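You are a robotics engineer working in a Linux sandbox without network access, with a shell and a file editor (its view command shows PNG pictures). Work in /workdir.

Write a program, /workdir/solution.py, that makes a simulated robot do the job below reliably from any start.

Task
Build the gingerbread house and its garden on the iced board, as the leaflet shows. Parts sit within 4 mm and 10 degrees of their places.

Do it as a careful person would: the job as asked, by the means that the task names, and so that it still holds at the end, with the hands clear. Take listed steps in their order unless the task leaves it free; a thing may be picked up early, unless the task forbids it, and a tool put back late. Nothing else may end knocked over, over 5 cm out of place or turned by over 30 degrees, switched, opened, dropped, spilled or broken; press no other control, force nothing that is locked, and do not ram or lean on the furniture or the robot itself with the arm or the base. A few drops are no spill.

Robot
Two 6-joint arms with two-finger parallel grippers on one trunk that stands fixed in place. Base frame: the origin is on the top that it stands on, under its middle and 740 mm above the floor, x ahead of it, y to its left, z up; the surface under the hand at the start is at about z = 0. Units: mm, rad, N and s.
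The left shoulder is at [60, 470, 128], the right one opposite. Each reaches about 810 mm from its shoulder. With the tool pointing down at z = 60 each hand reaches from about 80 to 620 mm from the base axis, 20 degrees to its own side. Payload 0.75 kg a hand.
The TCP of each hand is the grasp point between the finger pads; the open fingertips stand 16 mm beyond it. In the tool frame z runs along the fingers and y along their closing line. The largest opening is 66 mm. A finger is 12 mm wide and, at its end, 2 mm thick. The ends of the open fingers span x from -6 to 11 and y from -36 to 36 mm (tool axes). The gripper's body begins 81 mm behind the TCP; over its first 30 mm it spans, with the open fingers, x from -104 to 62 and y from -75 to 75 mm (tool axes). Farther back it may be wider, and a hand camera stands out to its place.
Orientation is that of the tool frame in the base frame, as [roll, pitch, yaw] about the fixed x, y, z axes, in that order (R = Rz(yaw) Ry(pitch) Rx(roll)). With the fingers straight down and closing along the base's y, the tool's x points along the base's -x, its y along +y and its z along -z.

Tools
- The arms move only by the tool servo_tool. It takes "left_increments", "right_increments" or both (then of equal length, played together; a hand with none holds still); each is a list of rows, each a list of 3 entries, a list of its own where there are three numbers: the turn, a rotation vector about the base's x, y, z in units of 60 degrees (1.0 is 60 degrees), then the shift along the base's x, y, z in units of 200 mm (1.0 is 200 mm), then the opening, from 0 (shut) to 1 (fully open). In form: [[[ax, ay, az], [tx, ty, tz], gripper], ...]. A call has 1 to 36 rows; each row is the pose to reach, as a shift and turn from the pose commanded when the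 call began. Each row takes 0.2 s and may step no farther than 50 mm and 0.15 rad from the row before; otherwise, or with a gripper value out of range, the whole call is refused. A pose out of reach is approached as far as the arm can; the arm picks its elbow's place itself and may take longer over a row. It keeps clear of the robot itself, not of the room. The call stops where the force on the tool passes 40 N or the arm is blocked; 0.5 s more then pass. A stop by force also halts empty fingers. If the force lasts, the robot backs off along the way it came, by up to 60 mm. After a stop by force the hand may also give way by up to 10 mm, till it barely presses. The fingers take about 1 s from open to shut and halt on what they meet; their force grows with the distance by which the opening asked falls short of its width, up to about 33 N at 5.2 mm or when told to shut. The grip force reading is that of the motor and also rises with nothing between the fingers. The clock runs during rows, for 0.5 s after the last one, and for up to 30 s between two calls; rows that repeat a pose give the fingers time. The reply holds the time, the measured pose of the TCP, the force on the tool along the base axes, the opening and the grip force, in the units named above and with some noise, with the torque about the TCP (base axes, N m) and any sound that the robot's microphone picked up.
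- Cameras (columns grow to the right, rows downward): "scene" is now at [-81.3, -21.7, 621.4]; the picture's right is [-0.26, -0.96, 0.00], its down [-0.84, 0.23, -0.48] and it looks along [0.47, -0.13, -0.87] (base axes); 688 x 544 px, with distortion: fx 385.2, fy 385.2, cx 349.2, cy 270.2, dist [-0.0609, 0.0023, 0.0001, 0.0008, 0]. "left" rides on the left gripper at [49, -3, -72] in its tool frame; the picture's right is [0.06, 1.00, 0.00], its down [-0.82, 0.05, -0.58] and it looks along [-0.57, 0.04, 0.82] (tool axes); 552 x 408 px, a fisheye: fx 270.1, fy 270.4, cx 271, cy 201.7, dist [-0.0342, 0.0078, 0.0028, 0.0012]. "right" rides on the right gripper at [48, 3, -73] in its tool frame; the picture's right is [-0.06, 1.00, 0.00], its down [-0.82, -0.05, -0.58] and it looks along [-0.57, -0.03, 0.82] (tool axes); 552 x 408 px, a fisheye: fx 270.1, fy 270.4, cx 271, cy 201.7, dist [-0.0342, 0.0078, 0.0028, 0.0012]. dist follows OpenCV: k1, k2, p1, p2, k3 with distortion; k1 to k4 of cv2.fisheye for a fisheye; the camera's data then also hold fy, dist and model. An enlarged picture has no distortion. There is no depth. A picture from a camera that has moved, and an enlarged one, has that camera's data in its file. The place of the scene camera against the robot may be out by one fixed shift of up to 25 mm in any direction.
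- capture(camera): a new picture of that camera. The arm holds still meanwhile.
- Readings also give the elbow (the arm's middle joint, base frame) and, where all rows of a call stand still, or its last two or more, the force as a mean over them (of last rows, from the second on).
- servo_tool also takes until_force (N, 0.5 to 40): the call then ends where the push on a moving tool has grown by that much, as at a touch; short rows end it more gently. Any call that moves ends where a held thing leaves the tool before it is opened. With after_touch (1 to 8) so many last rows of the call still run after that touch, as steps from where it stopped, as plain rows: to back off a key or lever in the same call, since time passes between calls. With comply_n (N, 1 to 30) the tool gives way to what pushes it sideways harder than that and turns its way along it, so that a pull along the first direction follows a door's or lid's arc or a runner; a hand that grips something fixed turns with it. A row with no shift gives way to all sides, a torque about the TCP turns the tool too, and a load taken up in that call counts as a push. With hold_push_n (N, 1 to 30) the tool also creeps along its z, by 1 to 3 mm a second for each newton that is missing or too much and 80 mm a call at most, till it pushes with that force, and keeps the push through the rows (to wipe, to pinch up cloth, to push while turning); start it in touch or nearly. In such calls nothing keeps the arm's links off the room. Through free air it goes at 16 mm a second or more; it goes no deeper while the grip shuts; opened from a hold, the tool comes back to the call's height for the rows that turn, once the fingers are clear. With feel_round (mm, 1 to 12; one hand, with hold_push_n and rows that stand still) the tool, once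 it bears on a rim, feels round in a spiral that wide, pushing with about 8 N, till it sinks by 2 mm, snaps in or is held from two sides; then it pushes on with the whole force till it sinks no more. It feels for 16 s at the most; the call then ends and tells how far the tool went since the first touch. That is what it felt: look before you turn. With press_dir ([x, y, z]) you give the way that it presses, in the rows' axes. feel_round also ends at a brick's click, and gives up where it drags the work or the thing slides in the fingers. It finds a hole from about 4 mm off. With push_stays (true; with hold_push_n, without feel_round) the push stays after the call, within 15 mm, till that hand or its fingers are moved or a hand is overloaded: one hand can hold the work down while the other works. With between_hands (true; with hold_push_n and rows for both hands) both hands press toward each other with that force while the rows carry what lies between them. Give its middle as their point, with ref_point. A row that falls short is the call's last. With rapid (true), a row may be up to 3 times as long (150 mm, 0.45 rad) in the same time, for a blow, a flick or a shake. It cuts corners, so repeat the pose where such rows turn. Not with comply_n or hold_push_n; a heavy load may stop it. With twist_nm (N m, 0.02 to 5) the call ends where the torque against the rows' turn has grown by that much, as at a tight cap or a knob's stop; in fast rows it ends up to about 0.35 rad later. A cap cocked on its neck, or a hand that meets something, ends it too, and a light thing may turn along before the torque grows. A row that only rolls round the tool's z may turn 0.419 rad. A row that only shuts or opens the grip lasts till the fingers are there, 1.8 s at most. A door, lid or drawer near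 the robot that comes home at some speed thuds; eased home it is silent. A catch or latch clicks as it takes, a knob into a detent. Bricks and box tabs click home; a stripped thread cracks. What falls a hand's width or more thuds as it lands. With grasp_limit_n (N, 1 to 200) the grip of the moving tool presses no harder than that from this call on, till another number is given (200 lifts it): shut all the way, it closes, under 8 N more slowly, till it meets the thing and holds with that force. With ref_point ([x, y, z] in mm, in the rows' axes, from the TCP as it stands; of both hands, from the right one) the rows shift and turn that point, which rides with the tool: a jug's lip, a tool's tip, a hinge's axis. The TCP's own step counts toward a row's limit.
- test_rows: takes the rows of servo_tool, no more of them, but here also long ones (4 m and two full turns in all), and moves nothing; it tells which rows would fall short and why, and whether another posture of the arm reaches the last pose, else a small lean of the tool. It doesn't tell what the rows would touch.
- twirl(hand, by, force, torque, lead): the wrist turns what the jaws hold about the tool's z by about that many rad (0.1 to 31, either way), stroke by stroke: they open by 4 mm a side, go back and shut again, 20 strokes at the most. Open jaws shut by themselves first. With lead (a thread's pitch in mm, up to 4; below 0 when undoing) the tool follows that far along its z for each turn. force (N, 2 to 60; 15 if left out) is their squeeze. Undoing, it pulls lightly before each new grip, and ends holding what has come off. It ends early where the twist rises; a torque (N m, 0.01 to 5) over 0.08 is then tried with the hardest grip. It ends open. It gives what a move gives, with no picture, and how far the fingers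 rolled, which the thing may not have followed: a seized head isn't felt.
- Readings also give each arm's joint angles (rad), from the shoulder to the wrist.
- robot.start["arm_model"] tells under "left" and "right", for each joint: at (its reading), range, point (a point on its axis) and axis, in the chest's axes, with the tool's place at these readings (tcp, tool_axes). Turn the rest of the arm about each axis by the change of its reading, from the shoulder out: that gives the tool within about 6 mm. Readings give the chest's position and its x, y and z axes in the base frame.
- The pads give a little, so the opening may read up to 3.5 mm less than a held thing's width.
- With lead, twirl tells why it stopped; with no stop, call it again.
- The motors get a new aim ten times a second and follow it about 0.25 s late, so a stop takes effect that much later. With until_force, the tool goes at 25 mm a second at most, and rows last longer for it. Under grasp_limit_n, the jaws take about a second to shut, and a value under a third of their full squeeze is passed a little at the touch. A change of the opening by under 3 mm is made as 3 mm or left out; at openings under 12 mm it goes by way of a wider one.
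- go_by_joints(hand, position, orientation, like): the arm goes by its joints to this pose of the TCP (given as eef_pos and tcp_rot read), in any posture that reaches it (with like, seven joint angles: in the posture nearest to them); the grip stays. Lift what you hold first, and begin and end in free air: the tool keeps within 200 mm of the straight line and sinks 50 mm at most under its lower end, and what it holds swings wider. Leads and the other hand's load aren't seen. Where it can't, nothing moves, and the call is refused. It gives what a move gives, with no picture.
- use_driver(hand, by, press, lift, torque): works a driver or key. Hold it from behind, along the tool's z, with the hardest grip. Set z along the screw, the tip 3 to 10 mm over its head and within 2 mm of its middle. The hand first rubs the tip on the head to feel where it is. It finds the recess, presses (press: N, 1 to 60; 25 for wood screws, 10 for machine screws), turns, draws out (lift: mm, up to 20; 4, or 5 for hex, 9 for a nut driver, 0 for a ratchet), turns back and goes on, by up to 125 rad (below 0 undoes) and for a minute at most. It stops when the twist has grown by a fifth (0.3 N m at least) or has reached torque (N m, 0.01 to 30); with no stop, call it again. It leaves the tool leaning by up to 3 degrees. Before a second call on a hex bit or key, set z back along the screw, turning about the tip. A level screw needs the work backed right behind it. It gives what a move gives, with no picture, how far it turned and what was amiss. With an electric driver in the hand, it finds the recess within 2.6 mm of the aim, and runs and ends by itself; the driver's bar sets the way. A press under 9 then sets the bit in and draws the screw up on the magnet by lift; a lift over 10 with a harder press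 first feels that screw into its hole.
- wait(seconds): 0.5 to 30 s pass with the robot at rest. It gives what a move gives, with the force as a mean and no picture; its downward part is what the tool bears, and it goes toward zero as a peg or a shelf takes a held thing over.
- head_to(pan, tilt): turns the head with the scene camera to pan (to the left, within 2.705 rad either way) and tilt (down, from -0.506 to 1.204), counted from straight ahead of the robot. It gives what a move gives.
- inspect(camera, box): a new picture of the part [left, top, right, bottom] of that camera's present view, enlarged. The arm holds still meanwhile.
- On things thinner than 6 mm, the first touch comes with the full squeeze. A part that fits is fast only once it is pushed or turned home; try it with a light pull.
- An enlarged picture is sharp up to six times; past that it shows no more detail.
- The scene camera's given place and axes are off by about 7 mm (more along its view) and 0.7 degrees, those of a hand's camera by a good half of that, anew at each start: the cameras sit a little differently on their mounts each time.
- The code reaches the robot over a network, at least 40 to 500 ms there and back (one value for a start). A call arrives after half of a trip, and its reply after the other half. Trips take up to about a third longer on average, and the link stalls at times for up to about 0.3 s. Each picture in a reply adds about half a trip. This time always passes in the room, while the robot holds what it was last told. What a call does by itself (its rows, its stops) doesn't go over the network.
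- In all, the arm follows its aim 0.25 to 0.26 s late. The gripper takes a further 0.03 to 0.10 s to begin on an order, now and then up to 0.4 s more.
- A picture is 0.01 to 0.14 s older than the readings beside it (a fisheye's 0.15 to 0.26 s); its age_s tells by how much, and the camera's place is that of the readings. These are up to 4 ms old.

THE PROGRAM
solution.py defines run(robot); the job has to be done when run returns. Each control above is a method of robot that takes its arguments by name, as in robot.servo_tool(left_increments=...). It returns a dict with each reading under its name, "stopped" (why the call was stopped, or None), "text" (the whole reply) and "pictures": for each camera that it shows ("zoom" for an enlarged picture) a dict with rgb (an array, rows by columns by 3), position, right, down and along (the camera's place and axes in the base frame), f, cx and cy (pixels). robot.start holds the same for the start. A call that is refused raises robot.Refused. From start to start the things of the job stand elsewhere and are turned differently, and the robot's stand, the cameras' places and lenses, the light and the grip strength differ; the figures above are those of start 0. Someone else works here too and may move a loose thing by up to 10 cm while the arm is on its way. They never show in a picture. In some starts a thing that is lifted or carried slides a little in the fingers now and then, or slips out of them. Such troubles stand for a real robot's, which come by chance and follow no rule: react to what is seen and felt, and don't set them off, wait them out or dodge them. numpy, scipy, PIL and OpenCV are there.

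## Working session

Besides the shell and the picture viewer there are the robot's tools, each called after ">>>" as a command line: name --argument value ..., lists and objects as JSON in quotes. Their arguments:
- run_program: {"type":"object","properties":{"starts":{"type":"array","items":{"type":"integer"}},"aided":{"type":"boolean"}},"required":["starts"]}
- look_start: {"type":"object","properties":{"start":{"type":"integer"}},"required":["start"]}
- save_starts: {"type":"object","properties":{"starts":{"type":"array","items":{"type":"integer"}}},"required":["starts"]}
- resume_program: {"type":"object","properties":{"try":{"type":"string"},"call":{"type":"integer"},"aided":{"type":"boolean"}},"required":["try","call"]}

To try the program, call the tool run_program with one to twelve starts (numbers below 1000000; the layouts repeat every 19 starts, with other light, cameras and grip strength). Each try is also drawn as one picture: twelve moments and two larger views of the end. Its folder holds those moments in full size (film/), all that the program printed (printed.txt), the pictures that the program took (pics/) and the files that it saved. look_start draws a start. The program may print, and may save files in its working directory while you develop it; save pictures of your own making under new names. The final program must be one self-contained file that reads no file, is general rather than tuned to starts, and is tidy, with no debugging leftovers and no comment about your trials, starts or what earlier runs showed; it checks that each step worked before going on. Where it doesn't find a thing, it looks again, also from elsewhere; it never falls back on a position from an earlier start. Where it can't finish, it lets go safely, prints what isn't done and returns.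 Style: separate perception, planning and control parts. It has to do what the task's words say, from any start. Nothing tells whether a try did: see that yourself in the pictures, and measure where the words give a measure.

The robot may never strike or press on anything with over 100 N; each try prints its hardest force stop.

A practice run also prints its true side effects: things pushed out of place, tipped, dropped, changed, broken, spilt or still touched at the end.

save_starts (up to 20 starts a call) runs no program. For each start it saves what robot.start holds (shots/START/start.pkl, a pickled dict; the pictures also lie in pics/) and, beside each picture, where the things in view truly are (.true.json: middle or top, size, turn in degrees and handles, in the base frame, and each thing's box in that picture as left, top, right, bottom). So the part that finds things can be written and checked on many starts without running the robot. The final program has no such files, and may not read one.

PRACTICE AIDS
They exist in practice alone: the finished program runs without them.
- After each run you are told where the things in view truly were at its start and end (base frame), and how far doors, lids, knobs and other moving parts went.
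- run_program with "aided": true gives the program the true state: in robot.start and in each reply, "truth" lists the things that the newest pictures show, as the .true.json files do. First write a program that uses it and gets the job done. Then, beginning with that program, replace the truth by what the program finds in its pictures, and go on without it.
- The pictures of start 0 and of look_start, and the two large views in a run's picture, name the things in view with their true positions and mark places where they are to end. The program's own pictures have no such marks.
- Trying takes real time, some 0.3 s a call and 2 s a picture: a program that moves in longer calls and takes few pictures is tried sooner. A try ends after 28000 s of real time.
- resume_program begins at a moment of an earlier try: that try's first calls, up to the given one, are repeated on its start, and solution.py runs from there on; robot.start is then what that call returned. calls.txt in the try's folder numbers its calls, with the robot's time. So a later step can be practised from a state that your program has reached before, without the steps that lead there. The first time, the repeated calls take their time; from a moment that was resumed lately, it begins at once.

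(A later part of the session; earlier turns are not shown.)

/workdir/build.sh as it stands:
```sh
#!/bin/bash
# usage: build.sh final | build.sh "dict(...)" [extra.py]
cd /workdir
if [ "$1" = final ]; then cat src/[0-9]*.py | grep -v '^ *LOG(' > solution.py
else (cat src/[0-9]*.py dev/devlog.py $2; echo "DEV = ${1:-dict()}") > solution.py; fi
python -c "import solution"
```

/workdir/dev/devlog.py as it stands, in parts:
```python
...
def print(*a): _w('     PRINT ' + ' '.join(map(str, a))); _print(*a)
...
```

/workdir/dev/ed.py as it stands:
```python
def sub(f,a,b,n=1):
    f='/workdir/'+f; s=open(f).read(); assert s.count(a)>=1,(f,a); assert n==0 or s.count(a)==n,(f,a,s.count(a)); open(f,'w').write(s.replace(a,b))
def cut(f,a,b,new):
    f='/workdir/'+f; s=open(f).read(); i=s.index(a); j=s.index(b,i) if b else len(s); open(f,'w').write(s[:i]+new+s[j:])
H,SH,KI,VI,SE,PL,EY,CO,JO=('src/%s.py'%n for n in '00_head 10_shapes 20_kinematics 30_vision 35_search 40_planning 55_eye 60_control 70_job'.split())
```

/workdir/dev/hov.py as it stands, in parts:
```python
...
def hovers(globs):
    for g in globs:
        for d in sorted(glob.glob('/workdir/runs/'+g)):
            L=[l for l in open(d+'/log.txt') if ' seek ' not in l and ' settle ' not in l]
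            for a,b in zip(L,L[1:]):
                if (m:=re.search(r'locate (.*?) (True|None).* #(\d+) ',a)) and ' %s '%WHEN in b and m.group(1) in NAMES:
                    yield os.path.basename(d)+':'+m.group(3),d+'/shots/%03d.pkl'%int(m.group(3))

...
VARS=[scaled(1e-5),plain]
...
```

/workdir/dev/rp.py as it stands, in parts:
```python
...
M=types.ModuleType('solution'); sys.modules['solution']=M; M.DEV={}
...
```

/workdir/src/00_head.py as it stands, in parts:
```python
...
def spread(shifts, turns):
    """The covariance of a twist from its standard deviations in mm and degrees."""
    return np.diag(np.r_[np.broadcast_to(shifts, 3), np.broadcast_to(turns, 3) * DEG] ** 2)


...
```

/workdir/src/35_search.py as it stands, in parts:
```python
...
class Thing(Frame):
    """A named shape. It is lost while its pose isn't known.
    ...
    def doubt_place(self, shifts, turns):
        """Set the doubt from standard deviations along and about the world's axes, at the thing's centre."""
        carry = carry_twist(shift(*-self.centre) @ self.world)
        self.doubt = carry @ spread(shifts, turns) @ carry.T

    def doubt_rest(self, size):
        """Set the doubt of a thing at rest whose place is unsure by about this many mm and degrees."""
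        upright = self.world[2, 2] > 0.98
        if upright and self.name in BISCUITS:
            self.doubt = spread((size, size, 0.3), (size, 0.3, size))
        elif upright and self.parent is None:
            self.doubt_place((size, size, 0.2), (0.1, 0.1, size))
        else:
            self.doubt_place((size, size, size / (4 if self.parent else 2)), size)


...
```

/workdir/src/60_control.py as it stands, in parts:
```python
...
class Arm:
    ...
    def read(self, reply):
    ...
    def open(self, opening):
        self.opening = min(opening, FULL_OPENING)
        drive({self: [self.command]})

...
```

```bash
cd /workdir; sed -n 140,410p src/40_planning.py
```

```text
    """The grasps of a biscuit that lies flat, with the fingertips just clear of what it lies on."""
    for spot, width in edge_spots(name):
        for pose in tools_at(spot, (-110, -90, -70, 70, 90, 110)):
            way = np.sign(pose[1, 2])
            yield shift(y=way * (1.9 - (way * gripper_points(pose, width)[:10, 1]).max())) @ pose, width, 30, 3


@functools.cache
def grasps_of(name):
    """The tool's poses in a part's axes at which the open gripper is clear of the part."""
    found = [(pose, width, *rest) for pose, width, *rest in (*pinches(name), *edge_grips(name))
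             if (SHAPES[name].clearance(gripper_points(pose, width + 2 * FINGER_GAP)) > 0.5 * CLOUD_NEEDS).all()]
    return Grasps(*map(np.array, zip(*found)))


def board_handles(forward):
    """For each push on the board: the hands that may give it and their poses. Also the way to go before they touch.

    Forward, one hand stands open inside the last gable's icing. Back, one stands behind each far corner.
    """
    if forward:
        places, opening, lead = {("left", "right"): (0, 72, board_layout()["top"] + 3)}, 50, 5
        ways = itertools.product(range(-40, 11, 5), [0], (-90, 90))
    else:
        places, opening, lead = {("left",): (-110, 134, 5), ("right",): (110, 134, 5)}, 4, -16
        ways = itertools.product((-20, -10, 0), range(-30, 31, 10), range(0, 360, 15))
    poses = np.array([turn(pitch * DEG, roll * DEG) @ turn(z=yaw * DEG) @ TOOL_DOWN @ shift(-3, 0, -16)
                      for pitch, roll, yaw in ways])
    same = np.ones(len(poses))
    return {sides: Grasps(shift(*place) @ poses, (opening - 2 * FINGER_GAP) * same, 30 * same, 0 * same)
            for sides, place in places.items()}, lead


@functools.cache
def skin(name):
    """Points all over a part, some 8 mm apart."""
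    shape = SHAPES[name]
    axes = [np.linspace(low, high, int((high - low) / 8) + 2) for low, high in zip(shape.low, shape.high)]
    points = np.stack(np.meshgrid(*axes), -1).reshape(-1, 3)
    return points[shape.clearance(points) < 4]


def some(grasps, chosen):
    return Grasps(*(values[chosen] for values in grasps))


def cheapest(grasps, most=None):
    """The possible ones of the grasps, by rising cost."""
    return some(grasps, np.argsort(grasps.costs)[:np.isfinite(grasps.costs).sum()][:most])


class Heights:
    """The height of what stands at each cell of the work area, and the greatest heights within growing radii."""

    CELL, RADII, FAR = 1.5, np.array([1, 2, 3, 4, 6, 8, 11, 14]), 21.0
    SIZE = (np.ptp(WORK_AREA, axis=0) / CELL).astype(int)
    PLACES = WORK_AREA[0] + CELL * (np.moveaxis(np.indices(SIZE), 0, -1) + 0.5)

    def __init__(self, clutter, bodies):
        top = clutter.copy()
        for body in bodies:
            low, high = self.cells(body.points.min(0)), self.cells(body.points.max(0)) + 1
            window = slice(low[0], high[0]), slice(low[1], high[1])
            eye = np.r_[body.centre[:2], 1e5]
            rays = unit(np.c_[self.PLACES[window].reshape(-1, 2) - eye[:2], np.full(top[window].size, -eye[2])])
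            depths = body.shape.cast(apply(inverse(body.world), eye), rays @ body.world[:3, :3], False)[0]
            top[window] = np.maximum(top[window], (eye[2] + depths * rays[:, 2]).reshape(top[window].shape))
        discs = (cv2.getStructuringElement(cv2.MORPH_ELLIPSE, (2 * radius + 1,) * 2) for radius in self.RADII)
        self.levels = np.stack([cv2.dilate(top, disc) for disc in discs], -1)
        self.gaps = np.float32([-np.inf, *self.CELL * self.RADII[:-1]])

    @classmethod
    def of_clutter(cls, novelty, columns):
        """The heights of unknown things. Whatever seems very tall is a leaflet, which leans back from its foot."""
        heights = novelty.clutter(cls.PLACES.reshape(-1, 2)).reshape(cls.SIZE)
        for column in columns:
            heights[np.linalg.norm(cls.PLACES - column.centre[:2], axis=2) < column.shape.high[0] + 25] = 0
        tall = ~widen(~widen(heights > 200, 14), 14)
        heights[widen(tall, 14) & (heights > 15)] = 15
        return np.where(tall, 45 + 2.1 * cls.CELL * tall.cumsum(0), heights).astype(np.float32)

    def cells(self, points):
        return np.clip((points[..., :2] - WORK_AREA[0]) / self.CELL, 0, self.SIZE - 1).astype(int)

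    def is_bare(self, points, level):
        """Whether nothing stands within the radius of that level of the points."""
        cells = self.cells(points)
        return self.levels[cells[..., 0], cells[..., 1], level] < 1

    def clearance(self, points):
        cells = self.cells(points)
        above = points[..., 2:] - self.levels[cells[..., 0], cells[..., 1]]
        return np.minimum(np.maximum(above, self.gaps).min(-1), self.FAR)


class Planner:
    """Chooses grasps, goals and paths among the things of one height map. A cost of inf means that it can't be done."""

    DETOUR, BRUSH, CROSSING = 2.0, 8.0, 20.0

    def __init__(self, heights, arms):
        self.heights, self.arms = heights, arms

    def clearances(self, arm, joints, openings, cargo=np.zeros((0, 3))):
        """The clearances of the gripper's points, and the least of those of the forearm and of what is carried."""
        _, elbow, wrist, tool = arm.linkage.links(joints + arm.model.bend(joints))
        tool = arm.model.foot @ tool
        forearm = apply(arm.model.foot, np.linspace(wrist, elbow, 12, axis=-2)[..., :9, :]) - 32 * UP
        cargo = cargo @ np.swapaxes(tool[..., :3, :3], -1, -2) + tool[..., None, :3, 3]
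        return (self.heights.clearance(gripper_points(tool, openings)),
                self.heights.clearance(np.concatenate([forearm, cargo], -2)).min(-1))

    def leeway(self, arm, joints, openings, give=0):
        """The clearance of gripper and forearm as a multiple of what they need, up to 2."""
        hand, forearm = self.clearances(arm, joints, openings)
        return np.minimum(np.minimum(((hand + give) / CLOUD_NEEDS).min(-1), forearm / 10), 2)

    def column(self, arm, joints, opening, cargo):
        """Joint angles from a posture straight up, with a step aside at first if things are near."""
        asides = pixel_grid(*[np.arange(-8, 9, 4)] * 2).reshape(-1, 2)
        columns = np.array([arm.linkage.raised(joints, np.arange(20.0, 261, 20), aside) for aside in asides])
        hand, rest = self.clearances(arm, columns, opening, cargo)
        margins = np.minimum((hand - CLOUD_NEEDS).min(-1), rest - 2).clip(-5, 5).sum(1)
        return np.r_[joints[None], columns[(margins - 0.3 * np.linalg.norm(asides, axis=1)).argmax()]]

    def route(self, arm, start, goal, opening, cargo):
        """The legs of a way between two sets of joint angles: up, across and down. None if there is no such way."""
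        def clearance(joints):
            hand, rest = self.clearances(arm, joints, opening, cargo)
            return np.minimum(hand.min(-1), rest)

        ends = []
        for end in (start, goal):
            column = self.column(arm, end, opening, cargo)
            leeway = self.leeway(arm, column, opening)
            is_free = leeway >= 0.7 * np.clip(leeway[0], 0, 1)
            is_free[0] |= end is start
            ends.append(column[is_free.cumprod(dtype=bool)])
        best, needed = (8, None), self.CROSSING
        for up, down in sorted(itertools.product(*(range(len(column)) for column in ends)), key=sum):
            steps = int(np.abs(ends[0][up] - ends[1][down]).max() / 0.025) + 2
            across = np.linspace(ends[0][up], ends[1][down], steps)
            if clearance(across[::4]).min() > best[0] and (least := clearance(across).min()) > best[0]:
                best = least, [ends[0][:up + 1], across[-1:], ends[1][down::-1]]
            if best[0] >= needed:
                break
        return best[1]

    def costs(self, arm, poses, grasps, give=0):
        """For each pose of a part and each grasp, the cost of holding it there and of coming and going."""
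        tools = poses[:, None] @ grasps.poses
        lifted = tools.copy()
        lifted[..., :3, 3] += np.reshape([way_out(pose) for pose in poses], (-1, 1, 3)) * grasps.lifts[:, None]
        joints, lifted = arm.model.joints(tools), arm.model.joints(lifted)
        room = np.minimum(arm.linkage.room(joints), arm.linkage.room(lifted))
        tilts = np.arccos(np.clip(-tools[..., 2, 2], -1, 1))
        costs = np.full(room.shape, np.inf)
        reached = np.argwhere((room > 0.02) & (tilts < 80 * DEG) & (np.abs(joints - lifted).max(-1) < 0.6))
        for first in range(0, len(reached), 1000):
            chosen = tuple(reached[first:first + 1000].T)
            leeway = self.leeway(arm, joints[chosen], grasps.widths[chosen[1]] + 2 * FINGER_GAP, give)
            costs[chosen] = np.where(leeway > 0.7, (2 - leeway) ** 2, np.inf)
        return costs + 0.5 * tilts ** 2 + np.maximum(1 - room / 0.15, 0) ** 2 + arm.aversion(joints)

    def vantage(self, arm, target, tilts=(0.2, 0.6)):
        """The joint angles from which the hand's camera sees the target and the arm's model has the most to learn."""
        sight, tools = inverse(arm.tool.world) @ arm.eye.frame.world, []
        for tilt, heading, yaw, distance in itertools.product(tilts, range(6), np.arange(12) / 2, (270, 340)):
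            attitude = turn(z=heading) @ turn(y=tilt) @ turn(z=yaw) @ TOOL_DOWN @ turn(*to_twist(sight)[3:])
            tools.append(shift(*target) @ attitude @ shift(z=-distance) @ inverse(sight))
        tools, best = np.array(tools), (-np.inf, None)
        joints = arm.model.joints(tools[tools[:, 2, 3] > (150 if arm.model.sightings else 195)])
        joints = joints[arm.linkage.room(joints) > 0.12]
        for posture in joints[self.leeway(arm, joints, FULL_OPENING) >= 2]:
            gain = np.linalg.slogdet(arm.model.doubt(posture))[1] if arm.model.sightings else 0
            best = max(best, (gain - 0.4 * np.abs(posture - arm.joints).max(), posture), key=lambda entry: entry[0])
        return best[1]

    def display(self, arm, eye):
        """The joint angles with which the cargo is shown to a camera, as nearly as can be along the closing line."""
        poses = self.meeting_poses(arm.cargo.name)
        tools = poses @ inverse(arm.cargo.pose)
        sight = np.einsum("ni,nij->nj", unit(tools[:, :3, 3] - eye.frame.world[:3, 3]), tools[:, :3, :3])
        costs = self.costs(arm, poses, arm.held)[:, 0] + 3 * (np.maximum(sight[:, 2], 0.5) - np.abs(sight[:, 1]))
        return arm.model.joints(tools[costs.argmin()]) if np.isfinite(costs.min()) else arm.home

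    def holds(self, part):
        """For each arm, the grasps with the cost of taking the part by them. At need a fingertip may brush a thing."""
        grasps, pose = grasps_of(part.name), part.world[None]
        return {arm: grasps._replace(costs=grasps.costs + np.minimum(
            self.costs(arm, pose, grasps)[0], self.costs(arm, pose, grasps, give=3.5)[0] + self.BRUSH))
            for arm in self.arms}

    def direct(self, holds, goals, kind):
        """The cheapest way to carry a part straight to one of the goals."""
        best = Plan(np.inf)
        for arm, grasps in holds.items():
            grasps = cheapest(grasps)
            totals = grasps.costs + self.costs(arm, goals, grasps)
            if totals.min(initial=np.inf) < best.cost:
                pose, grasp = np.unravel_index(totals.argmin(), totals.shape)
                best = Plan(totals.min(), arm, some(grasps, grasp), goals[pose], kind)
        return best

    def plan(self, name, holds, goal):
        """The cheapest way to the goal: straight there, or by way of the top or the other hand, twice if need be."""
        goals, grasps = goal @ symmetries(name), grasps_of(name)
        best = self.direct(holds, goals, "seat")
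        if best.cost < self.DETOUR + 0.5:
            return best
        takings = {arm: grasps._replace(costs=grasps.costs + self.costs(arm, goals[:2], grasps).min(0))
                   for arm in self.arms}
        best = min(best, *self.detours(name, holds, takings), key=lambda plan: plan.cost)
        if best.arm or name not in BISCUITS:
            return best
        for arm, last in zip(self.arms[::-1], [cheapest(options, 30) for options in takings.values()]):
            onward = (crowding(last, grasps).T + last.costs).min(1, initial=np.inf)
            takings[arm] = grasps._replace(costs=grasps.costs + onward + self.DETOUR)
        return min(self.detours(name, holds, takings), key=lambda plan: plan.cost)

    def rescue(self, part, holds):
        """The way to bring a fallen part, as it lies, to a place where there is more room round it."""
        plan = self.direct(holds, self.free_poses(part.name, shift(*-part.world[:3, 3]) @ part.world), "top")
        return plan._replace(cost=plan.cost + 3 * self.BRUSH)

    def detours(self, name, holds, takings):
        """For each pair of arms, the cheapest change of grasp: in the air for a biscuit, and else on the top."""
        in_air = name in BISCUITS
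        poses, plans = self.meeting_poses(name) if in_air else self.free_poses(name), [Plan(np.inf)]
        for arm, taker in itertools.product(holds, takings):
            first, second = cheapest(holds[arm], 100), cheapest(takings[taker], 100)
            if len(poses) and len(first.poses) and len(second.poses) and not (in_air and arm is taker):
                totals = ((first.costs + self.costs(arm, poses, first))[:, :, None] + self.DETOUR
                          + (second.costs + self.costs(taker, poses, second))[:, None])
                totals += crowding(first, second) if in_air else 0
                pose, grasp, taking = np.unravel_index(totals.argmin(), totals.shape)
                plans.append(Plan(totals.min(), arm, some(first, grasp), poses[pose], "hand" if in_air else "top",
                                  taker, some(second, taking)))
        return plans

    @staticmethod
    def meeting_poses(name):
        return np.array([shift(x, y, 220) @ turn(z=yaw) @ turn(x=lean) @ shift(*-SHAPES[name].centre)
                         for x, y in ((300, 0), (370, 0)) for yaw in np.arange(12) * np.pi / 6
                         for lean in (0, -0.8, 0.8)])

    def free_poses(self, name, attitude=np.eye(4)):
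        """Poses in which a part would rest well clear of other things, between the arms."""
        places = pixel_grid(np.arange(110, 520, 30), np.arange(-390, 391, 30)).reshape(-1, 2)
        disc = pixel_grid(*[np.linspace(-1, 1, 9)] * 2).reshape(-1, 2)
        disc = (SHAPES[name].radius - 3) * disc[np.linalg.norm(disc, axis=1) <= 1]
        places = places[self.heights.is_bare(places[:, None] + disc, -2).all(1)]
        places = places[np.argsort(np.linalg.norm((places - (240, 0)) * (0.6, 1), axis=1))[:24]]
        return np.array([shift(*place) @ turn(z=yaw) @ grounded(name, attitude)
                         for place in places for yaw in np.arange(12) * np.pi / 6]).reshape(-1, 4, 4)


def crowding(grasps, takings):
    """For each pair of grasps on one part, the cost of the two grippers' nearness."""
    costs = np.zeros((len(grasps.poses), len(takings.poses)))
    points = gripper_points(takings.poses, takings.widths + 2 * FINGER_GAP)
    for row, (pose, width) in enumerate(zip(grasps.poses, grasps.widths)):
        local = apply(inverse(pose), points).reshape(-1, 3)
        gaps = [SHAPES["hand"].clearance(local)] + [
            SHAPES[f"finger {side}"].clearance(local - (0, side * width / 2, 0)) for side in SIDES]
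        leeway = (np.min(gaps, axis=0).reshape(points.shape[:2]) / (CLOUD_NEEDS + 3)).min(1)
        costs[row] = np.where(leeway > 1, np.maximum(2 - leeway, 0) ** 2, np.inf)
    return costs
```

```bash
cd /workdir; cat dev/hov.py; cd dev; WHEN=placed python hov.py "chimney" '038_*' 2>&1 | tail -30
```

```text
# hov.py variant globs : error of the held part at hover, replayed
import sys
from rp import *
import collections, multiprocessing as mp
variant=sys.argv[1]
def truerr(job,part):
    T=R.truth; b=[t for t in T if 'board' in t['name']]; c=[t for t in T if t['name'].endswith(part.name)]
    if not b or not c: return None
    B=shift(*b[0]['centre'][:2])@turn(z=b[0]['yaw']*DEG); mine=apply(inverse(job.scene.board.world),part.centre)
    P=[apply(inverse(B),t['centre']) for t in c]; p=min(P,key=lambda p:np.linalg.norm(p-mine))
    return mine-p
def one(a):
    name,f=a
    try: job,arm,part,views=load(f)
    except ValueError: return
    if len(views)<2 or not isinstance(arm,M.Arm): return
    if (part.parent is not arm.tool)==(WHEN=='hovering'): return
    d=min(np.linalg.norm(part.centre-apply(job.goal_of(s),part.shape.centre)) for s in job.seats if s.name==part.name)
    if d>25: return
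    if not (part.name in NAMES): return
    e0=truerr(job,part)
    if e0 is None: return
    st=pickle.dumps((part.pose,part.doubt,arm.tool.pose,arm.tool.doubt)); out=[e0]
    for v in VARS:
        part.pose,part.doubt,arm.tool.pose,arm.tool.doubt=pickle.loads(st)
        with v():
            job.locate(arm,part,views)
        out.append(truerr(job,part))
    return name,part.name,np.array(out)
import contextlib,re
def hovers(globs):
    for g in globs:
        for d in sorted(glob.glob('/workdir/runs/'+g)):
            L=[l for l in open(d+'/log.txt') if ' seek ' not in l and ' settle ' not in l]
            for a,b in zip(L,L[1:]):
                if (m:=re.search(r'locate (.*?) (True|None).* #(\d+) ',a)) and ' %s '%WHEN in b and m.group(1) in NAMES:
                    yield os.path.basename(d)+':'+m.group(3),d+'/shots/%03d.pkl'%int(m.group(3))

@contextlib.contextmanager
def plain(): yield
def scaled(sd,hand=1e-5):
    @contextlib.contextmanager
    def cm():
        old=M.Fit.step
        def step(self, scale):
            self.weight = np.linalg.inv(block_diag(*(frame.doubt for frame in self.free)))
            pull, means = -self.weight @ self.departure(), {}
            for outline, found, sureness in self.matches:
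                errors, slopes = misfit(outline, found, self.free)
                weights = sureness / (1 + ((errors - self.swellings.get(outline[:2], 0)) / scale) ** 2) ** 2
                weights /= max(self.EDGE_NOISE, scale) ** 2
                px=outline.view.project(apply(outline.body.world,outline.points))[0]
                N=np.c_[np.ones(len(px)),((px-px.mean(0))*outline.normals).sum(1)]
                A=(N*weights[:,None]).T@N+np.diag([max(0.8, 0.3 * magnification(outline).mean()) ** -2, (sd if outline.view.mount is None else hand)**-2])
                S=np.linalg.solve(A,(N*weights[:,None]).T)
                means[outline[:2]] = S[0] @ errors, S[0] @ slopes
                weighted = (slopes - N@(S @ slopes)) * weights[:, None]
                self.weight += weighted.T @ slopes
                pull += weighted.T @ errors
            twists = np.linalg.solve(self.weight, pull)
            self.swellings = {key: error - slopes @ twists for key, (error, slopes) in means.items()}
            for frame, twist in zip(self.free, twists.reshape(-1, 6)):
                frame.pose = frame.pose @ from_twist(twist)
        M.Fit.step=step
        try: yield
        finally: M.Fit.step=old
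    return cm
NAMES=variant.split(','); WHEN=os.environ.get('WHEN','hovering')
VARS=[scaled(1e-5),plain]
if __name__=='__main__':
    with mp.Pool(2) as p: Rs=[r for r in p.map(one,list(hovers(sys.argv[2:])),4) if r]
    pickle.dump(Rs,open('/tmp/hov.pkl','wb'))
    np.set_printoptions(precision=2)
    for n in NAMES:
        E=np.array([r[2] for r in Rs if r[1]==n])
        if len(E): print(n,len(E)); [print('  mean',E[:,k].mean(0),'sd',E[:,k].std(0),'max',np.abs(E[:,k]).max(0)) for k in range(E.shape[1])]
chimney 12
  mean [-0.23 -0.9  -0.7 ] sd [0.91 1.25 0.  ] max [2.14 3.8  0.7 ]
  mean [-0.26 -0.69 -0.31] sd [0.66 0.67 0.15] max [1.39 1.8  0.52]
  mean [-0.26 -0.69 -0.31] sd [0.66 0.67 0.15] max [1.39 1.8  0.52]
```

```bash
cd /workdir; cat > dev/hov2.py <<'EOF'
import sys
sys.argv=[sys.argv[0]]+sys.argv[1:]
import hov
from hov import *
def chim(sh,tu):
    @contextlib.contextmanager
    def cm():
        old=M.Thing.doubt_rest
        def dr(self,size):
            if self.name=='chimney' and self.parent is not None:
                self.doubt=spread((size,size,sh),(tu,size,size))
            else: old(self,size)
        M.Thing.doubt_rest=dr
        try: yield
        finally: M.Thing.doubt_rest=old
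    return cm
hov.VARS[:]=[plain,chim(0.5,0.3),chim(0.2,0.3),chim(0.2,2),chim(0.05,0.1)]
if __name__=='__main__':
    with mp.Pool(2) as p: Rs=[r for r in p.map(one,list(hovers(sys.argv[2:])),4) if r]
    np.set_printoptions(precision=2,suppress=True)
    E=np.array([r[2] for r in Rs])
    print(len(E)); [print('  mean',E[:,k].mean(0),'sd',E[:,k].std(0),'max',np.abs(E[:,k]).max(0)) for k in range(E.shape[1])]
EOF
cd dev; WHEN=placed python hov2.py "chimney" '038_*' '035_*' '028_*' 2>&1 | tail -30
```

```text
38
  mean [-0.31 -0.93 -0.7 ] sd [0.7  1.35 0.  ] max [2.14 5.04 0.7 ]
  mean [-0.3  -0.67 -0.32] sd [0.54 0.63 0.13] max [1.39 2.28 0.6 ]
  mean [-0.3  -0.51 -0.26] sd [0.54 0.55 0.13] max [1.4  1.98 0.57]
  mean [-0.28 -0.34 -0.53] sd [0.53 0.55 0.07] max [1.34 1.85 0.63]
  mean [-0.28 -0.54 -0.55] sd [0.53 0.61 0.07] max [1.33 2.16 0.68]
  mean [-0.25 -0.21 -0.68] sd [0.52 0.55 0.01] max [1.25 1.71 0.7 ]
```

```bash
cd /workdir; python - <<'EOF'
exec(open('/workdir/dev/ed.py').read())
sub(SE, """            self.doubt_place((size, size, 0.2), (0.1, 0.1, size))
        else:""", """            self.doubt_place((size, size, 0.2), (0.1, 0.1, size))
        elif upright and self.name == "chimney":
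            self.doubt = spread((size, size, 0.1), (0.2, size, size))
        else:""")
EOF
./build.sh "dict()"; cat src/20_kinematics.py src/30_vision.py
```

```text
# ======================================================================================================================
# The arm's kinematics. Joints: waist, shoulder, elbow, forearm roll, wrist pitch, wrist roll.
# ======================================================================================================================

UPPER_ARM, FOREARM, TOOL = np.array([59.55, 0.0, 300.0]), 300.0, 199.85
JOINT_LOW = np.array([-1.33, -1.7, 0.50, -2.9, 0.25, -2.95])
JOINT_HIGH = np.array([1.13, 1.15, 3.0, 2.9, 2.1, 2.95])
TOOL_DOWN = turn(y=np.pi)


def about(axis, angles):
    """Rotation matrices about y (axis 1) or z (axis 2)."""
    i, j = (axis + 1) % 3, (axis + 2) % 3
    matrices = np.zeros((*np.shape(angles), 3, 3))
    matrices[..., axis, axis] = 1
    matrices[..., i, i] = matrices[..., j, j] = np.cos(angles)
    matrices[..., j, i] = np.sin(angles)
    matrices[..., i, j] = -np.sin(angles)
    return matrices


class Linkage:
    """The nominal arm. Its methods take one set of joint angles or one pose, or an array of them."""

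    def __init__(self, shoulder):
        self.shoulder, self.low, self.high = np.array(shoulder, float), JOINT_LOW.copy(), JOINT_HIGH.copy()
        if self.shoulder[1] < 0:
            self.low[0], self.high[0] = -JOINT_HIGH[0], -JOINT_LOW[0]

    def room(self, joints):
        """How far the joint that is nearest to a limit is from it; below zero the pose is out of reach."""
        return np.minimum(joints - self.low, self.high - joints).min(-1)

    def links(self, joints):
        """The joints' axes, the elbow, the wrist and the tool's pose."""
        waist = about(2, joints[..., 0])
        upper = waist @ about(1, joints[..., 1])
        fore = upper @ about(1, joints[..., 2])
        rolled = fore @ about(2, joints[..., 3])
        tool = np.zeros((*joints.shape[:-1], 4, 4))
        tool[..., :3, :3] = rolled @ about(1, joints[..., 4]) @ about(2, joints[..., 5])
        elbow = self.shoulder + upper @ UPPER_ARM
        wrist = elbow + FOREARM * fore[..., 2]
        tool[..., :3, 3], tool[..., 3, 3] = wrist + TOOL * tool[..., :3, 2], 1
        axes = [waist[..., 2], upper[..., 1], fore[..., 1], fore[..., 2], rolled[..., 1], tool[..., :3, 2]]
        return np.stack(axes, -2), elbow, wrist, tool

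    def tool(self, joints):
        return self.links(joints)[3]

    def jacobian(self, joints):
        """The tool's twist, in its own axes, for each joint's turn."""
        axes, elbow, wrist, tool = self.links(joints)
        levers = tool[:3, 3] - np.array([self.shoulder, self.shoulder, elbow, wrist, wrist, wrist])
        return np.c_[np.cross(axes, levers) @ tool[:3, :3], axes @ tool[:3, :3]].T

    def loads(self, joints):
        """The weight that each joint bears, as a share of the most that it can come to."""
        axes, elbow, wrist, tool = self.links(joints)
        hand = 0.85 * (70 * tool[..., :3, 2] - 8 * tool[..., :3, 0])
        fore = hand + 1.275 * (wrist - elbow)
        whole = fore + 2.23 * (elbow - self.shoulder)
        moments = np.stack([whole, whole, fore, hand, hand, hand], -2)
        return (moments[..., 0] * axes[..., 1] - moments[..., 1] * axes[..., 0]) / [1, 1100, 440, 60, 60, 60]

    def joints(self, tool):
        """The joint angles for a tool pose, with the elbow up and the wrist pitched forward."""
        reach = tool[..., :3, 3] - TOOL * tool[..., :3, 2] - self.shoulder
        upper, lean = np.linalg.norm(UPPER_ARM), np.arctan2(UPPER_ARM[0], UPPER_ARM[2])
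        bend = np.arccos(np.clip(((reach ** 2).sum(-1) - upper ** 2 - FOREARM ** 2) / (2 * upper * FOREARM), -1, 1))
        waist = np.arctan2(reach[..., 1], reach[..., 0])
        shoulder = (np.arctan2(np.hypot(reach[..., 0], reach[..., 1]), reach[..., 2]) - lean
                    - np.arctan2(FOREARM * np.sin(bend), upper + FOREARM * np.cos(bend)))
        rest = about(1, -shoulder - bend - lean) @ about(2, -waist) @ tool[..., :3, :3]
        return np.stack([waist, shoulder, bend + lean, np.arctan2(rest[..., 1, 2], rest[..., 0, 2]),
                         np.arccos(np.clip(rest[..., 2, 2], -1, 1)), np.arctan2(rest[..., 2, 1], -rest[..., 2, 0])], -1)

    def confined(self, joints, start, margin=0.0):
        """Joint angles near a start, kept within their limits. An arm that would be too straight reaches less far."""
        low, high = np.minimum(self.low + margin, start), np.maximum(self.high - margin, start)
        joints = start + (joints - start + np.pi) % (2 * np.pi) - np.pi
        return np.clip(joints + np.maximum(low[2] - joints[..., 2:3], 0) * (0, -0.5, 1, 0, -0.5, 0), low, high)

    def raised(self, joints, heights, aside=(0, 0)):
        """The joint angles with the tool higher by each height, drawn in or tilted where the joints' limits ask it."""
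        tool, farthest = shift(*aside) @ self.tool(joints), 590.0
        reach = tool[:3, 3] - TOOL * tool[:3, 2] - self.shoulder
        outward = np.hypot(*reach[:2])
        possible = np.sqrt(np.maximum(max(farthest, np.linalg.norm(reach)) ** 2 - (reach[2] + heights) ** 2, 0))
        steps = np.c_[np.outer(np.minimum(possible / outward - 1, 0), reach[:2]), heights]
        return self.confined(self.joints(np.array([shift(*step) for step in steps]) @ tool), joints, 0.02)


class ArmModel:
    """Where the tool truly is at given readings: the nominal arm, with errors that are learnt from pictures.

    The errors are the joints' offsets, their sag under load, and a twist of the arm's foot about the shoulder.
    """

    DOUBTS = np.r_[[2.5 * DEG] * 6, [0.4 * DEG] * 5, 1.2 * DEG, 30, 30, 2, 0.6 * DEG, 0.6 * DEG, 3 * DEG]
    SIGHTING_NOISE = spread(0.3, 0.12)

    def __init__(self, shoulder):
        self.linkage, self.sightings = Linkage(shoulder), []
        self.errors, self.covariance = np.zeros(18), np.diag(self.DOUBTS ** 2)

    @property
    def foot(self):
        return shift(*self.linkage.shoulder) @ from_twist(self.errors[12:]) @ shift(*-self.linkage.shoulder)

    def bend(self, joints):
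        return self.errors[:6] + self.errors[6:12] * self.linkage.loads(joints)

    def tool(self, joints):
        return self.foot @ self.linkage.tool(joints + self.bend(joints))

    def joints(self, tool):
        bent = self.linkage.joints(inverse(self.foot) @ tool)
        return bent - self.bend(bent)

    def slopes(self, joints):
        jacobian = self.linkage.jacobian(joints + self.bend(joints))
        reach = shift(*-self.linkage.shoulder) @ self.linkage.tool(joints)
        return np.c_[jacobian, jacobian * self.linkage.loads(joints), carry_twist(reach)]

    def doubt(self, joints):
        slopes = self.slopes(joints)
        return slopes @ self.covariance @ slopes.T + self.SIGHTING_NOISE

    def learn(self, joints, tool, doubt):
        """Take in that the tool was seen at this pose."""
        self.sightings.append((joints, tool, np.linalg.inv(doubt + self.SIGHTING_NOISE)))
        for _ in range(4):
            weight = np.diag(self.DOUBTS ** -2)
            pull = -weight @ self.errors
            for joints, tool, sureness in self.sightings:
                slopes, error = self.slopes(joints), between(self.tool(joints), tool)
                weight = weight + slopes.T @ sureness @ slopes
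                pull = pull + slopes.T @ sureness @ error
            self.covariance = np.linalg.inv(weight)
            self.errors = self.errors + self.covariance @ pull


# ======================================================================================================================
# Perception: fitting the shapes to the edges in pictures
# ======================================================================================================================

# The look of each colour: log(red / green), log(blue / green) and darkness. Glossy sweets pale towards their rims.
LOOKS = np.array([[0, 0, 0], [-0.16, 0.10, 0], [0.50, -0.56, 0], [0.20, -0.33, 0], [1.12, 0.09, 0],
                  [0.17, -1.44, 0], [-0.78, -0.55, 0], [0, 0.03, 0.6], [0.75, 0.13, 0], [0, 0, 0]], np.float32)
LOOK_SLACK = np.array([0.2, 0.13, 0.27, 0.2, 0.45, 0.5, 0.42, 0.25, 0.42, 0.2], np.float32)
PALEST = np.array([1, 1, 1, 1, 0.35, 0.3, 0.4, 1, 1, 1], np.float32)


class Frame:
    """A pose relative to a parent frame, with the covariance of its error and the shape that rides on it."""

    def __init__(self, pose, doubt=None, shape=None, parent=None):
        self.pose, self.doubt, self.shape, self.parent = pose, doubt, shape, parent

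    @property
    def world(self):
        return self.pose if self.parent is None else self.parent.world @ self.pose

    def rides_on(self, frame):
        return self is frame or (self.parent is not None and self.parent.rides_on(frame))

    def move(self, motion):
        """Apply a motion that is given in the world's axes."""
        self.pose = self.pose @ inverse(self.world) @ motion @ self.world

    def attach(self, parent):
        self.pose, self.parent = self.world if parent is None else inverse(parent.world) @ self.world, parent


def chroma(rgb):
    logs = np.log(rgb.astype(np.float32) + 6)
    return logs[..., ::2] - logs[..., 1:2]


def colour_cast(rgb):
    """The chroma of the pale, nearly grey things that fill most of a wide picture."""
    tints = chroma(rgb)
    return np.median(tints[(rgb.max(2) > 90) & (np.abs(tints).max(2) < 0.3)], axis=0)


class View:
    """An undistorted picture and the frame of the camera that took it. The camera doesn't see its own mount."""

    def __init__(self, picture, camera, cast, mount=None):
        self.camera, self.mount = camera, mount
        self.f, self.middle = picture["f"], np.array([picture["cx"], picture["cy"]])
        self.rgb = picture["rgb"].astype(np.float32)
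        self.size = np.array(self.rgb.shape[1::-1])
        smooth = cv2.GaussianBlur(self.rgb, (0, 0), 0.7)
        tints, value = chroma(smooth) - cast, smooth.max(2)
        pale = np.clip(1.8 - np.linalg.norm(tints, axis=2) / 0.25, 0, 1)
        dark = np.clip((0.52 - value / max(np.percentile(value, 92), 130)) / 0.2, 0, 1) * pale
        self.looks = np.dstack([tints, dark * LOOKS[BLACK, 2], np.log(value + 6)]).astype(np.float32)

    def project(self, points):
        """The pixels and depths of points of the world."""
        local = apply(inverse(self.camera.world), points)
        return self.middle + self.f * local[..., :2] / np.maximum(local[..., 2:], 1), local[..., 2]

    def rays(self, pixels):
        flat = (np.asarray(pixels, float) - self.middle) / self.f
        return unit(np.concatenate([flat, np.ones_like(flat[..., :1])], -1)) @ self.camera.world[:3, :3].T

    def on_level(self, pixels, height):
        eye, rays = self.camera.world[:3, 3], self.rays(pixels)
        return eye + rays * (height - eye[2]) / np.minimum(rays[..., 2:], -1e-3)

    def holds(self, pixels, margin=4):
        return ((pixels > margin) & (pixels < self.size - 1 - margin)).all(-1)

    def is_dark(self, pixels):
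        columns, rows = np.clip(pixels.round(), 0, self.size - 1).astype(int).T
        return self.looks[rows, columns, 2] > 0.4 * LOOKS[BLACK, 2]

    def likeness(self, colour):
        return likeness(self.looks, colour)


def saturation(looks, colours):
    """The share of the colours' full looks that comes nearest to the looks, as far as the colours can pale."""
    full = LOOKS[colours]
    return np.clip((looks[..., :3] * full).sum(-1) / ((full ** 2).sum(-1) + 1e-6), PALEST[colours], 1)[..., None]


def likeness(looks, colours):
    share = saturation(looks, colours)
    misses = (looks[..., :3] - share * LOOKS[colours]) / (0.2 + 0.8 * share)
    return np.exp(-((misses ** 2).sum(-1) / LOOK_SLACK[colours] ** 2) ** 2 / 2)


def pick_up(image, pixels):
    """The image's values at pixels given as rows by columns by 2."""
    return cv2.remap(image, pixels.astype(np.float32), None, cv2.INTER_LINEAR, borderMode=cv2.BORDER_REPLICATE)


Outline = namedtuple("Outline", "view body edges shares points normals inside outside")


def first_hits(view, pixels, bodies):
    """The depth and colour of what the model shows at these pixels."""
    eye, rays = view.camera.world[:3, 3], view.rays(pixels)
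    depths, colours = np.full(len(rays), np.inf), np.full(len(rays), MARBLE)
    for body in bodies:
        back = inverse(body.world)
        own_eye, own_rays = apply(back, eye), rays @ back[:3, :3].T
        offset = body.shape.centre - own_eye
        near = np.flatnonzero(offset @ offset - np.maximum(own_rays @ offset, 0) ** 2 < body.shape.radius ** 2)
        if len(near) and body is not view.mount:
            depth, colour = body.shape.cast(own_eye, own_rays[near])
            closer = depth < depths[near]
            depths[near[closer]], colours[near[closer]] = depth[closer], colour[closer]
    return depths, colours


def silhouette(view, body, spacing):
    """Evenly spaced points on the silhouettes of a body's solids, with their outward normals in the picture."""
    shape, pose, camera = body.shape, body.world, view.camera.world
    eye = apply(inverse(pose), camera[:3, 3])
    facing = shape.edge_faces @ np.r_[eye, 1]
    edges = np.flatnonzero(facing[:, 0] * facing[:, 1] < 0)
    ends = np.stack([shape.along_edges(edges, shape.edge_span[edges, k]) for k in (0, 1)], 1)
    pixels, depths = view.project(apply(pose, ends))
    lengths = np.linalg.norm(pixels[:, 0] - pixels[:, 1], axis=1) * ((depths > 15).all(1) & view.holds(pixels).any(1))
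    totals = np.cumsum(lengths)
    marks = np.arange(spacing / 2, lengths.sum(), spacing)
    chosen = np.minimum(np.searchsorted(totals, marks), len(edges) - 1)
    edges, ends, part = edges[chosen], ends[chosen], (totals[chosen] - marks) / lengths[chosen]
    shares = shape.edge_span[edges, 0] * part + shape.edge_span[edges, 1] * (1 - part)
    planes = np.cross(ends[:, 0] - eye, ends[:, 1] - eye)
    planes *= np.sign(((eye - shape.centres[shape.edge_solid[edges]]) * planes).sum(1))[:, None]
    normals = unit(planes @ (camera[:3, :3].T @ pose[:3, :3])[:2].T)
    return Outline(view, body, edges, shares, shape.along_edges(edges, shares), normals,
                   shape.colours[shape.edge_solid[edges]], np.full(len(edges), MARBLE))


def narrow(outline, chosen):
    return Outline(outline.view, outline.body, *(values[chosen] for values in outline[2:]))


def outlines(view, targets, bodies, most=260):
    """For each target, the points of its outline that should show as a change of colour in the view."""
    found = []
    for body in targets:
        outline = silhouette(view, body, 4.0)
        if len(outline.edges) > 4 * most:
            outline = silhouette(view, body, len(outline.edges) / most)
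        points = apply(body.world, outline.points)
        pixels = view.project(points)[0]
        ranges = np.linalg.norm(points - view.camera.world[:3, 3], axis=1)
        probes = pixels + np.array([-1.0, 1.0, 2.5, -2.5])[:, None, None] * outline.normals
        depths, colours = (values.reshape(4, -1) for values in first_hits(view, probes.reshape(-1, 2), bodies))
        covered = view.is_dark(pixels - 4 * outline.normals) & view.is_dark(pixels + 4 * outline.normals)
        slack = 2 + 12 * ranges / view.f
        shows = (view.holds(pixels) & (colours[0] == outline.inside) & (colours[1] != outline.inside)
                 & (colours[1] == colours[2]) & (colours[0] == colours[3]) & (depths[1] > ranges - slack)
                 & (colours[1] != BLACK) & ~covered)
        found.append(narrow(outline._replace(outside=colours[1]), shows))
    return found


def edge_scores(outline, inner, outer):
    """How well the looks on the two sides of candidate places match the outline's colours, from 0 to 1."""
    inside, outside = outline.inside[:, None], outline.outside[:, None]
    contrast = saturation(inner, inside) * LOOKS[inside] - LOOKS[outside]
    change = inner - outer
    step = np.where(contrast.any(-1), (change[..., :3] * contrast).sum(-1) / ((contrast ** 2).sum(-1) + 1e-9),
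                    change[..., 3] / 0.3).clip(0, 1.2)
    return step * likeness(inner, inside) * np.maximum(likeness(outer, outside), 0.6)


def find_edges(outline, reach):
    """Search along each normal. Gives the pixels of the edges and how sure each is."""
    view, count = outline.view, len(outline.edges)
    pixels = view.project(apply(outline.body.world, outline.points))[0]
    steps, lines = np.arange(-reach, reach + 1), np.arange(-reach - 5, reach + 6)[:, None] * outline.normals[:, None]
    looks = pick_up(view.looks, pixels[:, None] + lines)
    near, far = (looks[:, 3:-7], looks[:, 7:-3]), (looks[:, :-10], looks[:, 10:])
    sharpness = np.linalg.norm(near[0] - near[1], axis=2) / (np.linalg.norm(far[0] - far[1], axis=2) + 0.01)
    scores = np.maximum(edge_scores(outline, *near), 0.8 * edge_scores(outline, *far) * sharpness.clip(0, 1))
    best = (scores * (1 - 0.35 * (steps / reach) ** 2)).argmax(1)
    sureness, offsets = scores[np.arange(count), best], steps[best].astype(float)
    faint = np.isin(outline.inside, (WHITE, BLUE)) & np.isin(outline.outside, (WHITE, BLUE))
    for _ in range(2):
        across = offsets[:, None] + np.linspace(-2, 2, 9)
        rgb = pick_up(view.rgb, pixels[:, None] + across[..., None] * outline.normals[:, None])
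        rgb[faint] *= 100 / (rgb[faint].mean(-1, keepdims=True) + 1)
        change = rgb[:, :1] - rgb[:, -1:]
        share = np.clip(((rgb - rgb[:, -1:]) * change).sum(-1) / ((change ** 2).sum(-1) + 1), 0, 1)
        offsets += (share.sum(1) - 0.5) / 2 - 2
    found = pixels + offsets[:, None] * outline.normals
    return found, np.where((sureness > 0.25) & view.holds(found), np.minimum(sureness / 0.6, 1), 0)


def magnification(outline):
    """The pixels per mm at an outline's points."""
    return outline.view.f / outline.view.project(apply(outline.body.world, outline.points))[1]


def misfit(outline, found, free):
    """The distances in pixels from the outline to the found edges, and their slopes by the free frames' twists."""
    view = outline.view
    points = apply(outline.body.world, outline.points)
    pixels, depths = view.project(points)
    pull = np.c_[view.f * outline.normals, -((pixels - view.middle) * outline.normals).sum(1)] / depths[:, None]
    pull = pull @ view.camera.world[:3, :3].T
    slopes = np.zeros((len(points), 6 * len(free)))
    for index, frame in enumerate(free):
        sign = outline.body.rides_on(frame) - view.camera.rides_on(frame)
        if sign:
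            pose = frame.world
            slopes[:, 6 * index:6 * index + 6] = sign * np.c_[pull @ pose[:3, :3],
                                                              np.cross(points - pose[:3, 3], pull) @ pose[:3, :3]]
    return ((found - pixels) * outline.normals).sum(1), slopes


class Fit:
    """Moves the free frames so that the targets' outlines meet the edges in the views.

    sights pairs each view with its targets, and bodies lists all that can hide them or lie behind them.
    The frames' poses and doubts at the outset are the prior. Each outline may seem a little swollen or shrunk,
    and larger or smaller by the share size_doubt, which keeps a partly hidden thing's size from telling its distance.
    """

    EDGE_NOISE = 1.5

    def __init__(self, free, sights, bodies, size_doubt=1e-5):
        self.free, self.sights, self.bodies, self.size_doubt = free, sights, bodies, size_doubt
        self.priors = [(frame.pose, frame.doubt) for frame in free]
        self.weight, self.matches, self.swellings = None, [], {}

    def outlines(self):
        found = [outline for view, targets in self.sights for outline in outlines(view, targets, self.bodies)]
        return [outline for outline in found if len(outline.edges)]

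    def departure(self):
        return np.concatenate([between(pose, frame.pose) for frame, (pose, _) in zip(self.free, self.priors)])

    def step(self, scale):
        self.weight = np.linalg.inv(block_diag(*(frame.doubt for frame in self.free)))
        pull, means = -self.weight @ self.departure(), {}
        for outline, found, sureness in self.matches:
            errors, slopes = misfit(outline, found, self.free)
            weights = sureness / (1 + ((errors - self.swellings.get(outline[:2], 0)) / scale) ** 2) ** 2
            weights /= max(self.EDGE_NOISE, scale) ** 2
            growths = np.array([np.ones(len(found)), ((found - found.mean(0)) * outline.normals).sum(1)])
            doubts = np.array([max(0.8, 0.3 * magnification(outline).mean()), self.size_doubt])
            shares = np.linalg.solve(growths * weights @ growths.T + np.diag(doubts ** -2), growths * weights)
            means[outline[:2]] = shares[0] @ errors, shares[0] @ slopes
            weighted = (slopes - growths.T @ (shares @ slopes)) * weights[:, None]
            self.weight += weighted.T @ slopes
            pull += weighted.T @ errors
        twists = np.linalg.solve(self.weight, pull)
        self.swellings = {key: error - slopes @ twists for key, (error, slopes) in means.items()}
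        for frame, twist in zip(self.free, twists.reshape(-1, 6)):
            frame.pose = frame.pose @ from_twist(twist)

    def scan(self, pivot, spans):
        """Move the first free frame to the best match on a grid of twists of the pivot, within three given spans."""
        frame, axes = self.free[0], np.flatnonzero(spans)
        shares = np.stack(np.meshgrid(*(np.linspace(-1, 1, count) for count in (19, 19, 11)), indexing="ij"), -1)
        twists = shares @ (np.eye(6) * spans * np.repeat([1, DEG], 3))[axes]
        turns = Rotation.from_rotvec(twists[..., 3:].reshape(-1, 3)).as_matrix().reshape(*shares.shape, 3)
        totals = np.zeros(shares.shape[:3])
        for outline in self.outlines():
            stride = len(outline.edges) // 130 + 1
            outline, view = narrow(outline, slice(None, None, stride)), outline.view
            points = apply(inverse(pivot) @ outline.body.world, outline.points) @ turns.swapaxes(-1, -2)
            pixels = view.project(apply(pivot, points + twists[..., None, :3]))[0]
            gap = max(np.abs((np.diff(pixels, axis=axis) * outline.normals).sum(-1)).mean() for axis in range(3))
            pixels, across = pixels.reshape(totals.size, -1, 2).swapaxes(0, 1), max(gap, 2) * outline.normals[:, None]
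            scores = edge_scores(outline, pick_up(view.looks, pixels - across), pick_up(view.looks, pixels + across))
            totals += stride * scores.sum(0).reshape(totals.shape)
        best = twists.reshape(-1, 6)[(totals * (1 - 0.05 * (shares ** 2).sum(-1))).argmax()]
        motion = pivot @ from_twist(best) @ inverse(pivot)
        frame.move(inverse(motion) if self.sights[0][0].camera.rides_on(frame) else motion)
        carry = carry_twist(inverse(pivot) @ frame.world)
        frame.doubt = frame.doubt + carry @ spread(spans[:3], spans[3:]) @ carry.T / 4
        return self

    def seek(self, pivot, spans, leans=(0,), shifts=((0, 0, 0),), margin=14):
        """Fit from where the frames are, and from scans that begin at these turns about the pivot's y and shifts.

        The result of a scan has to be better than the first by a margin of outline points.
        """
        results, frame = [], self.free[0]
        for start in (None, *(shift(*offset) @ turn(y=lean * DEG) for offset in shifts for lean in leans)):
            self.undo()
            if start is not None:
                frame.move(pivot @ start @ inverse(pivot))
                self.scan(pivot, spans)
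            self.refine()
            met, sought = np.sum([self.support(target, view) for view, targets in self.sights for target in targets], 0)
            score = 2 * met - sought - (start is not None) * (margin + 0.05 * met)
            results.append((score, [frame.pose for frame in self.free], self.weight, self.matches, self.swellings))
        LOG("    seek", [round(result[0]) for result in results])
        _, poses, self.weight, self.matches, self.swellings = max(results, key=lambda result: result[0])
        for frame, pose in zip(self.free, poses):
            frame.pose = pose
        return self

    def refine(self, reaches=(12, 8, 5, 3)):
        for reach in reaches:
            found = self.outlines()
            for _ in range(2):
                self.matches = [(outline, *find_edges(outline, reach)) for outline in found]
                for scale in (reach, reach / 2):
                    self.step(scale)
        return self

    def support(self, body, view=None):
        """How many of a body's outline points met an edge, and how many were looked for."""
        met = sought = 0
        for outline, found, sureness in self.matches:
            if outline.body is body and view in (None, outline.view):
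                slack = np.maximum(1.5, 0.5 * magnification(outline))
                errors = misfit(outline, found, [])[0] - np.clip(self.swellings.get(outline[:2], 0), -slack, slack)
                met += int(((np.abs(errors) < slack) & (sureness > 0)).sum())
                sought += len(found)
        return met, sought

    def accept(self):
        covariance = np.linalg.inv(self.weight)
        for index, frame in enumerate(self.free):
            frame.doubt = covariance[6 * index:6 * index + 6, 6 * index:6 * index + 6]

    def undo(self):
        self.swellings = {}
        for frame, (pose, doubt) in zip(self.free, self.priors):
            frame.pose, frame.doubt = pose, doubt
```

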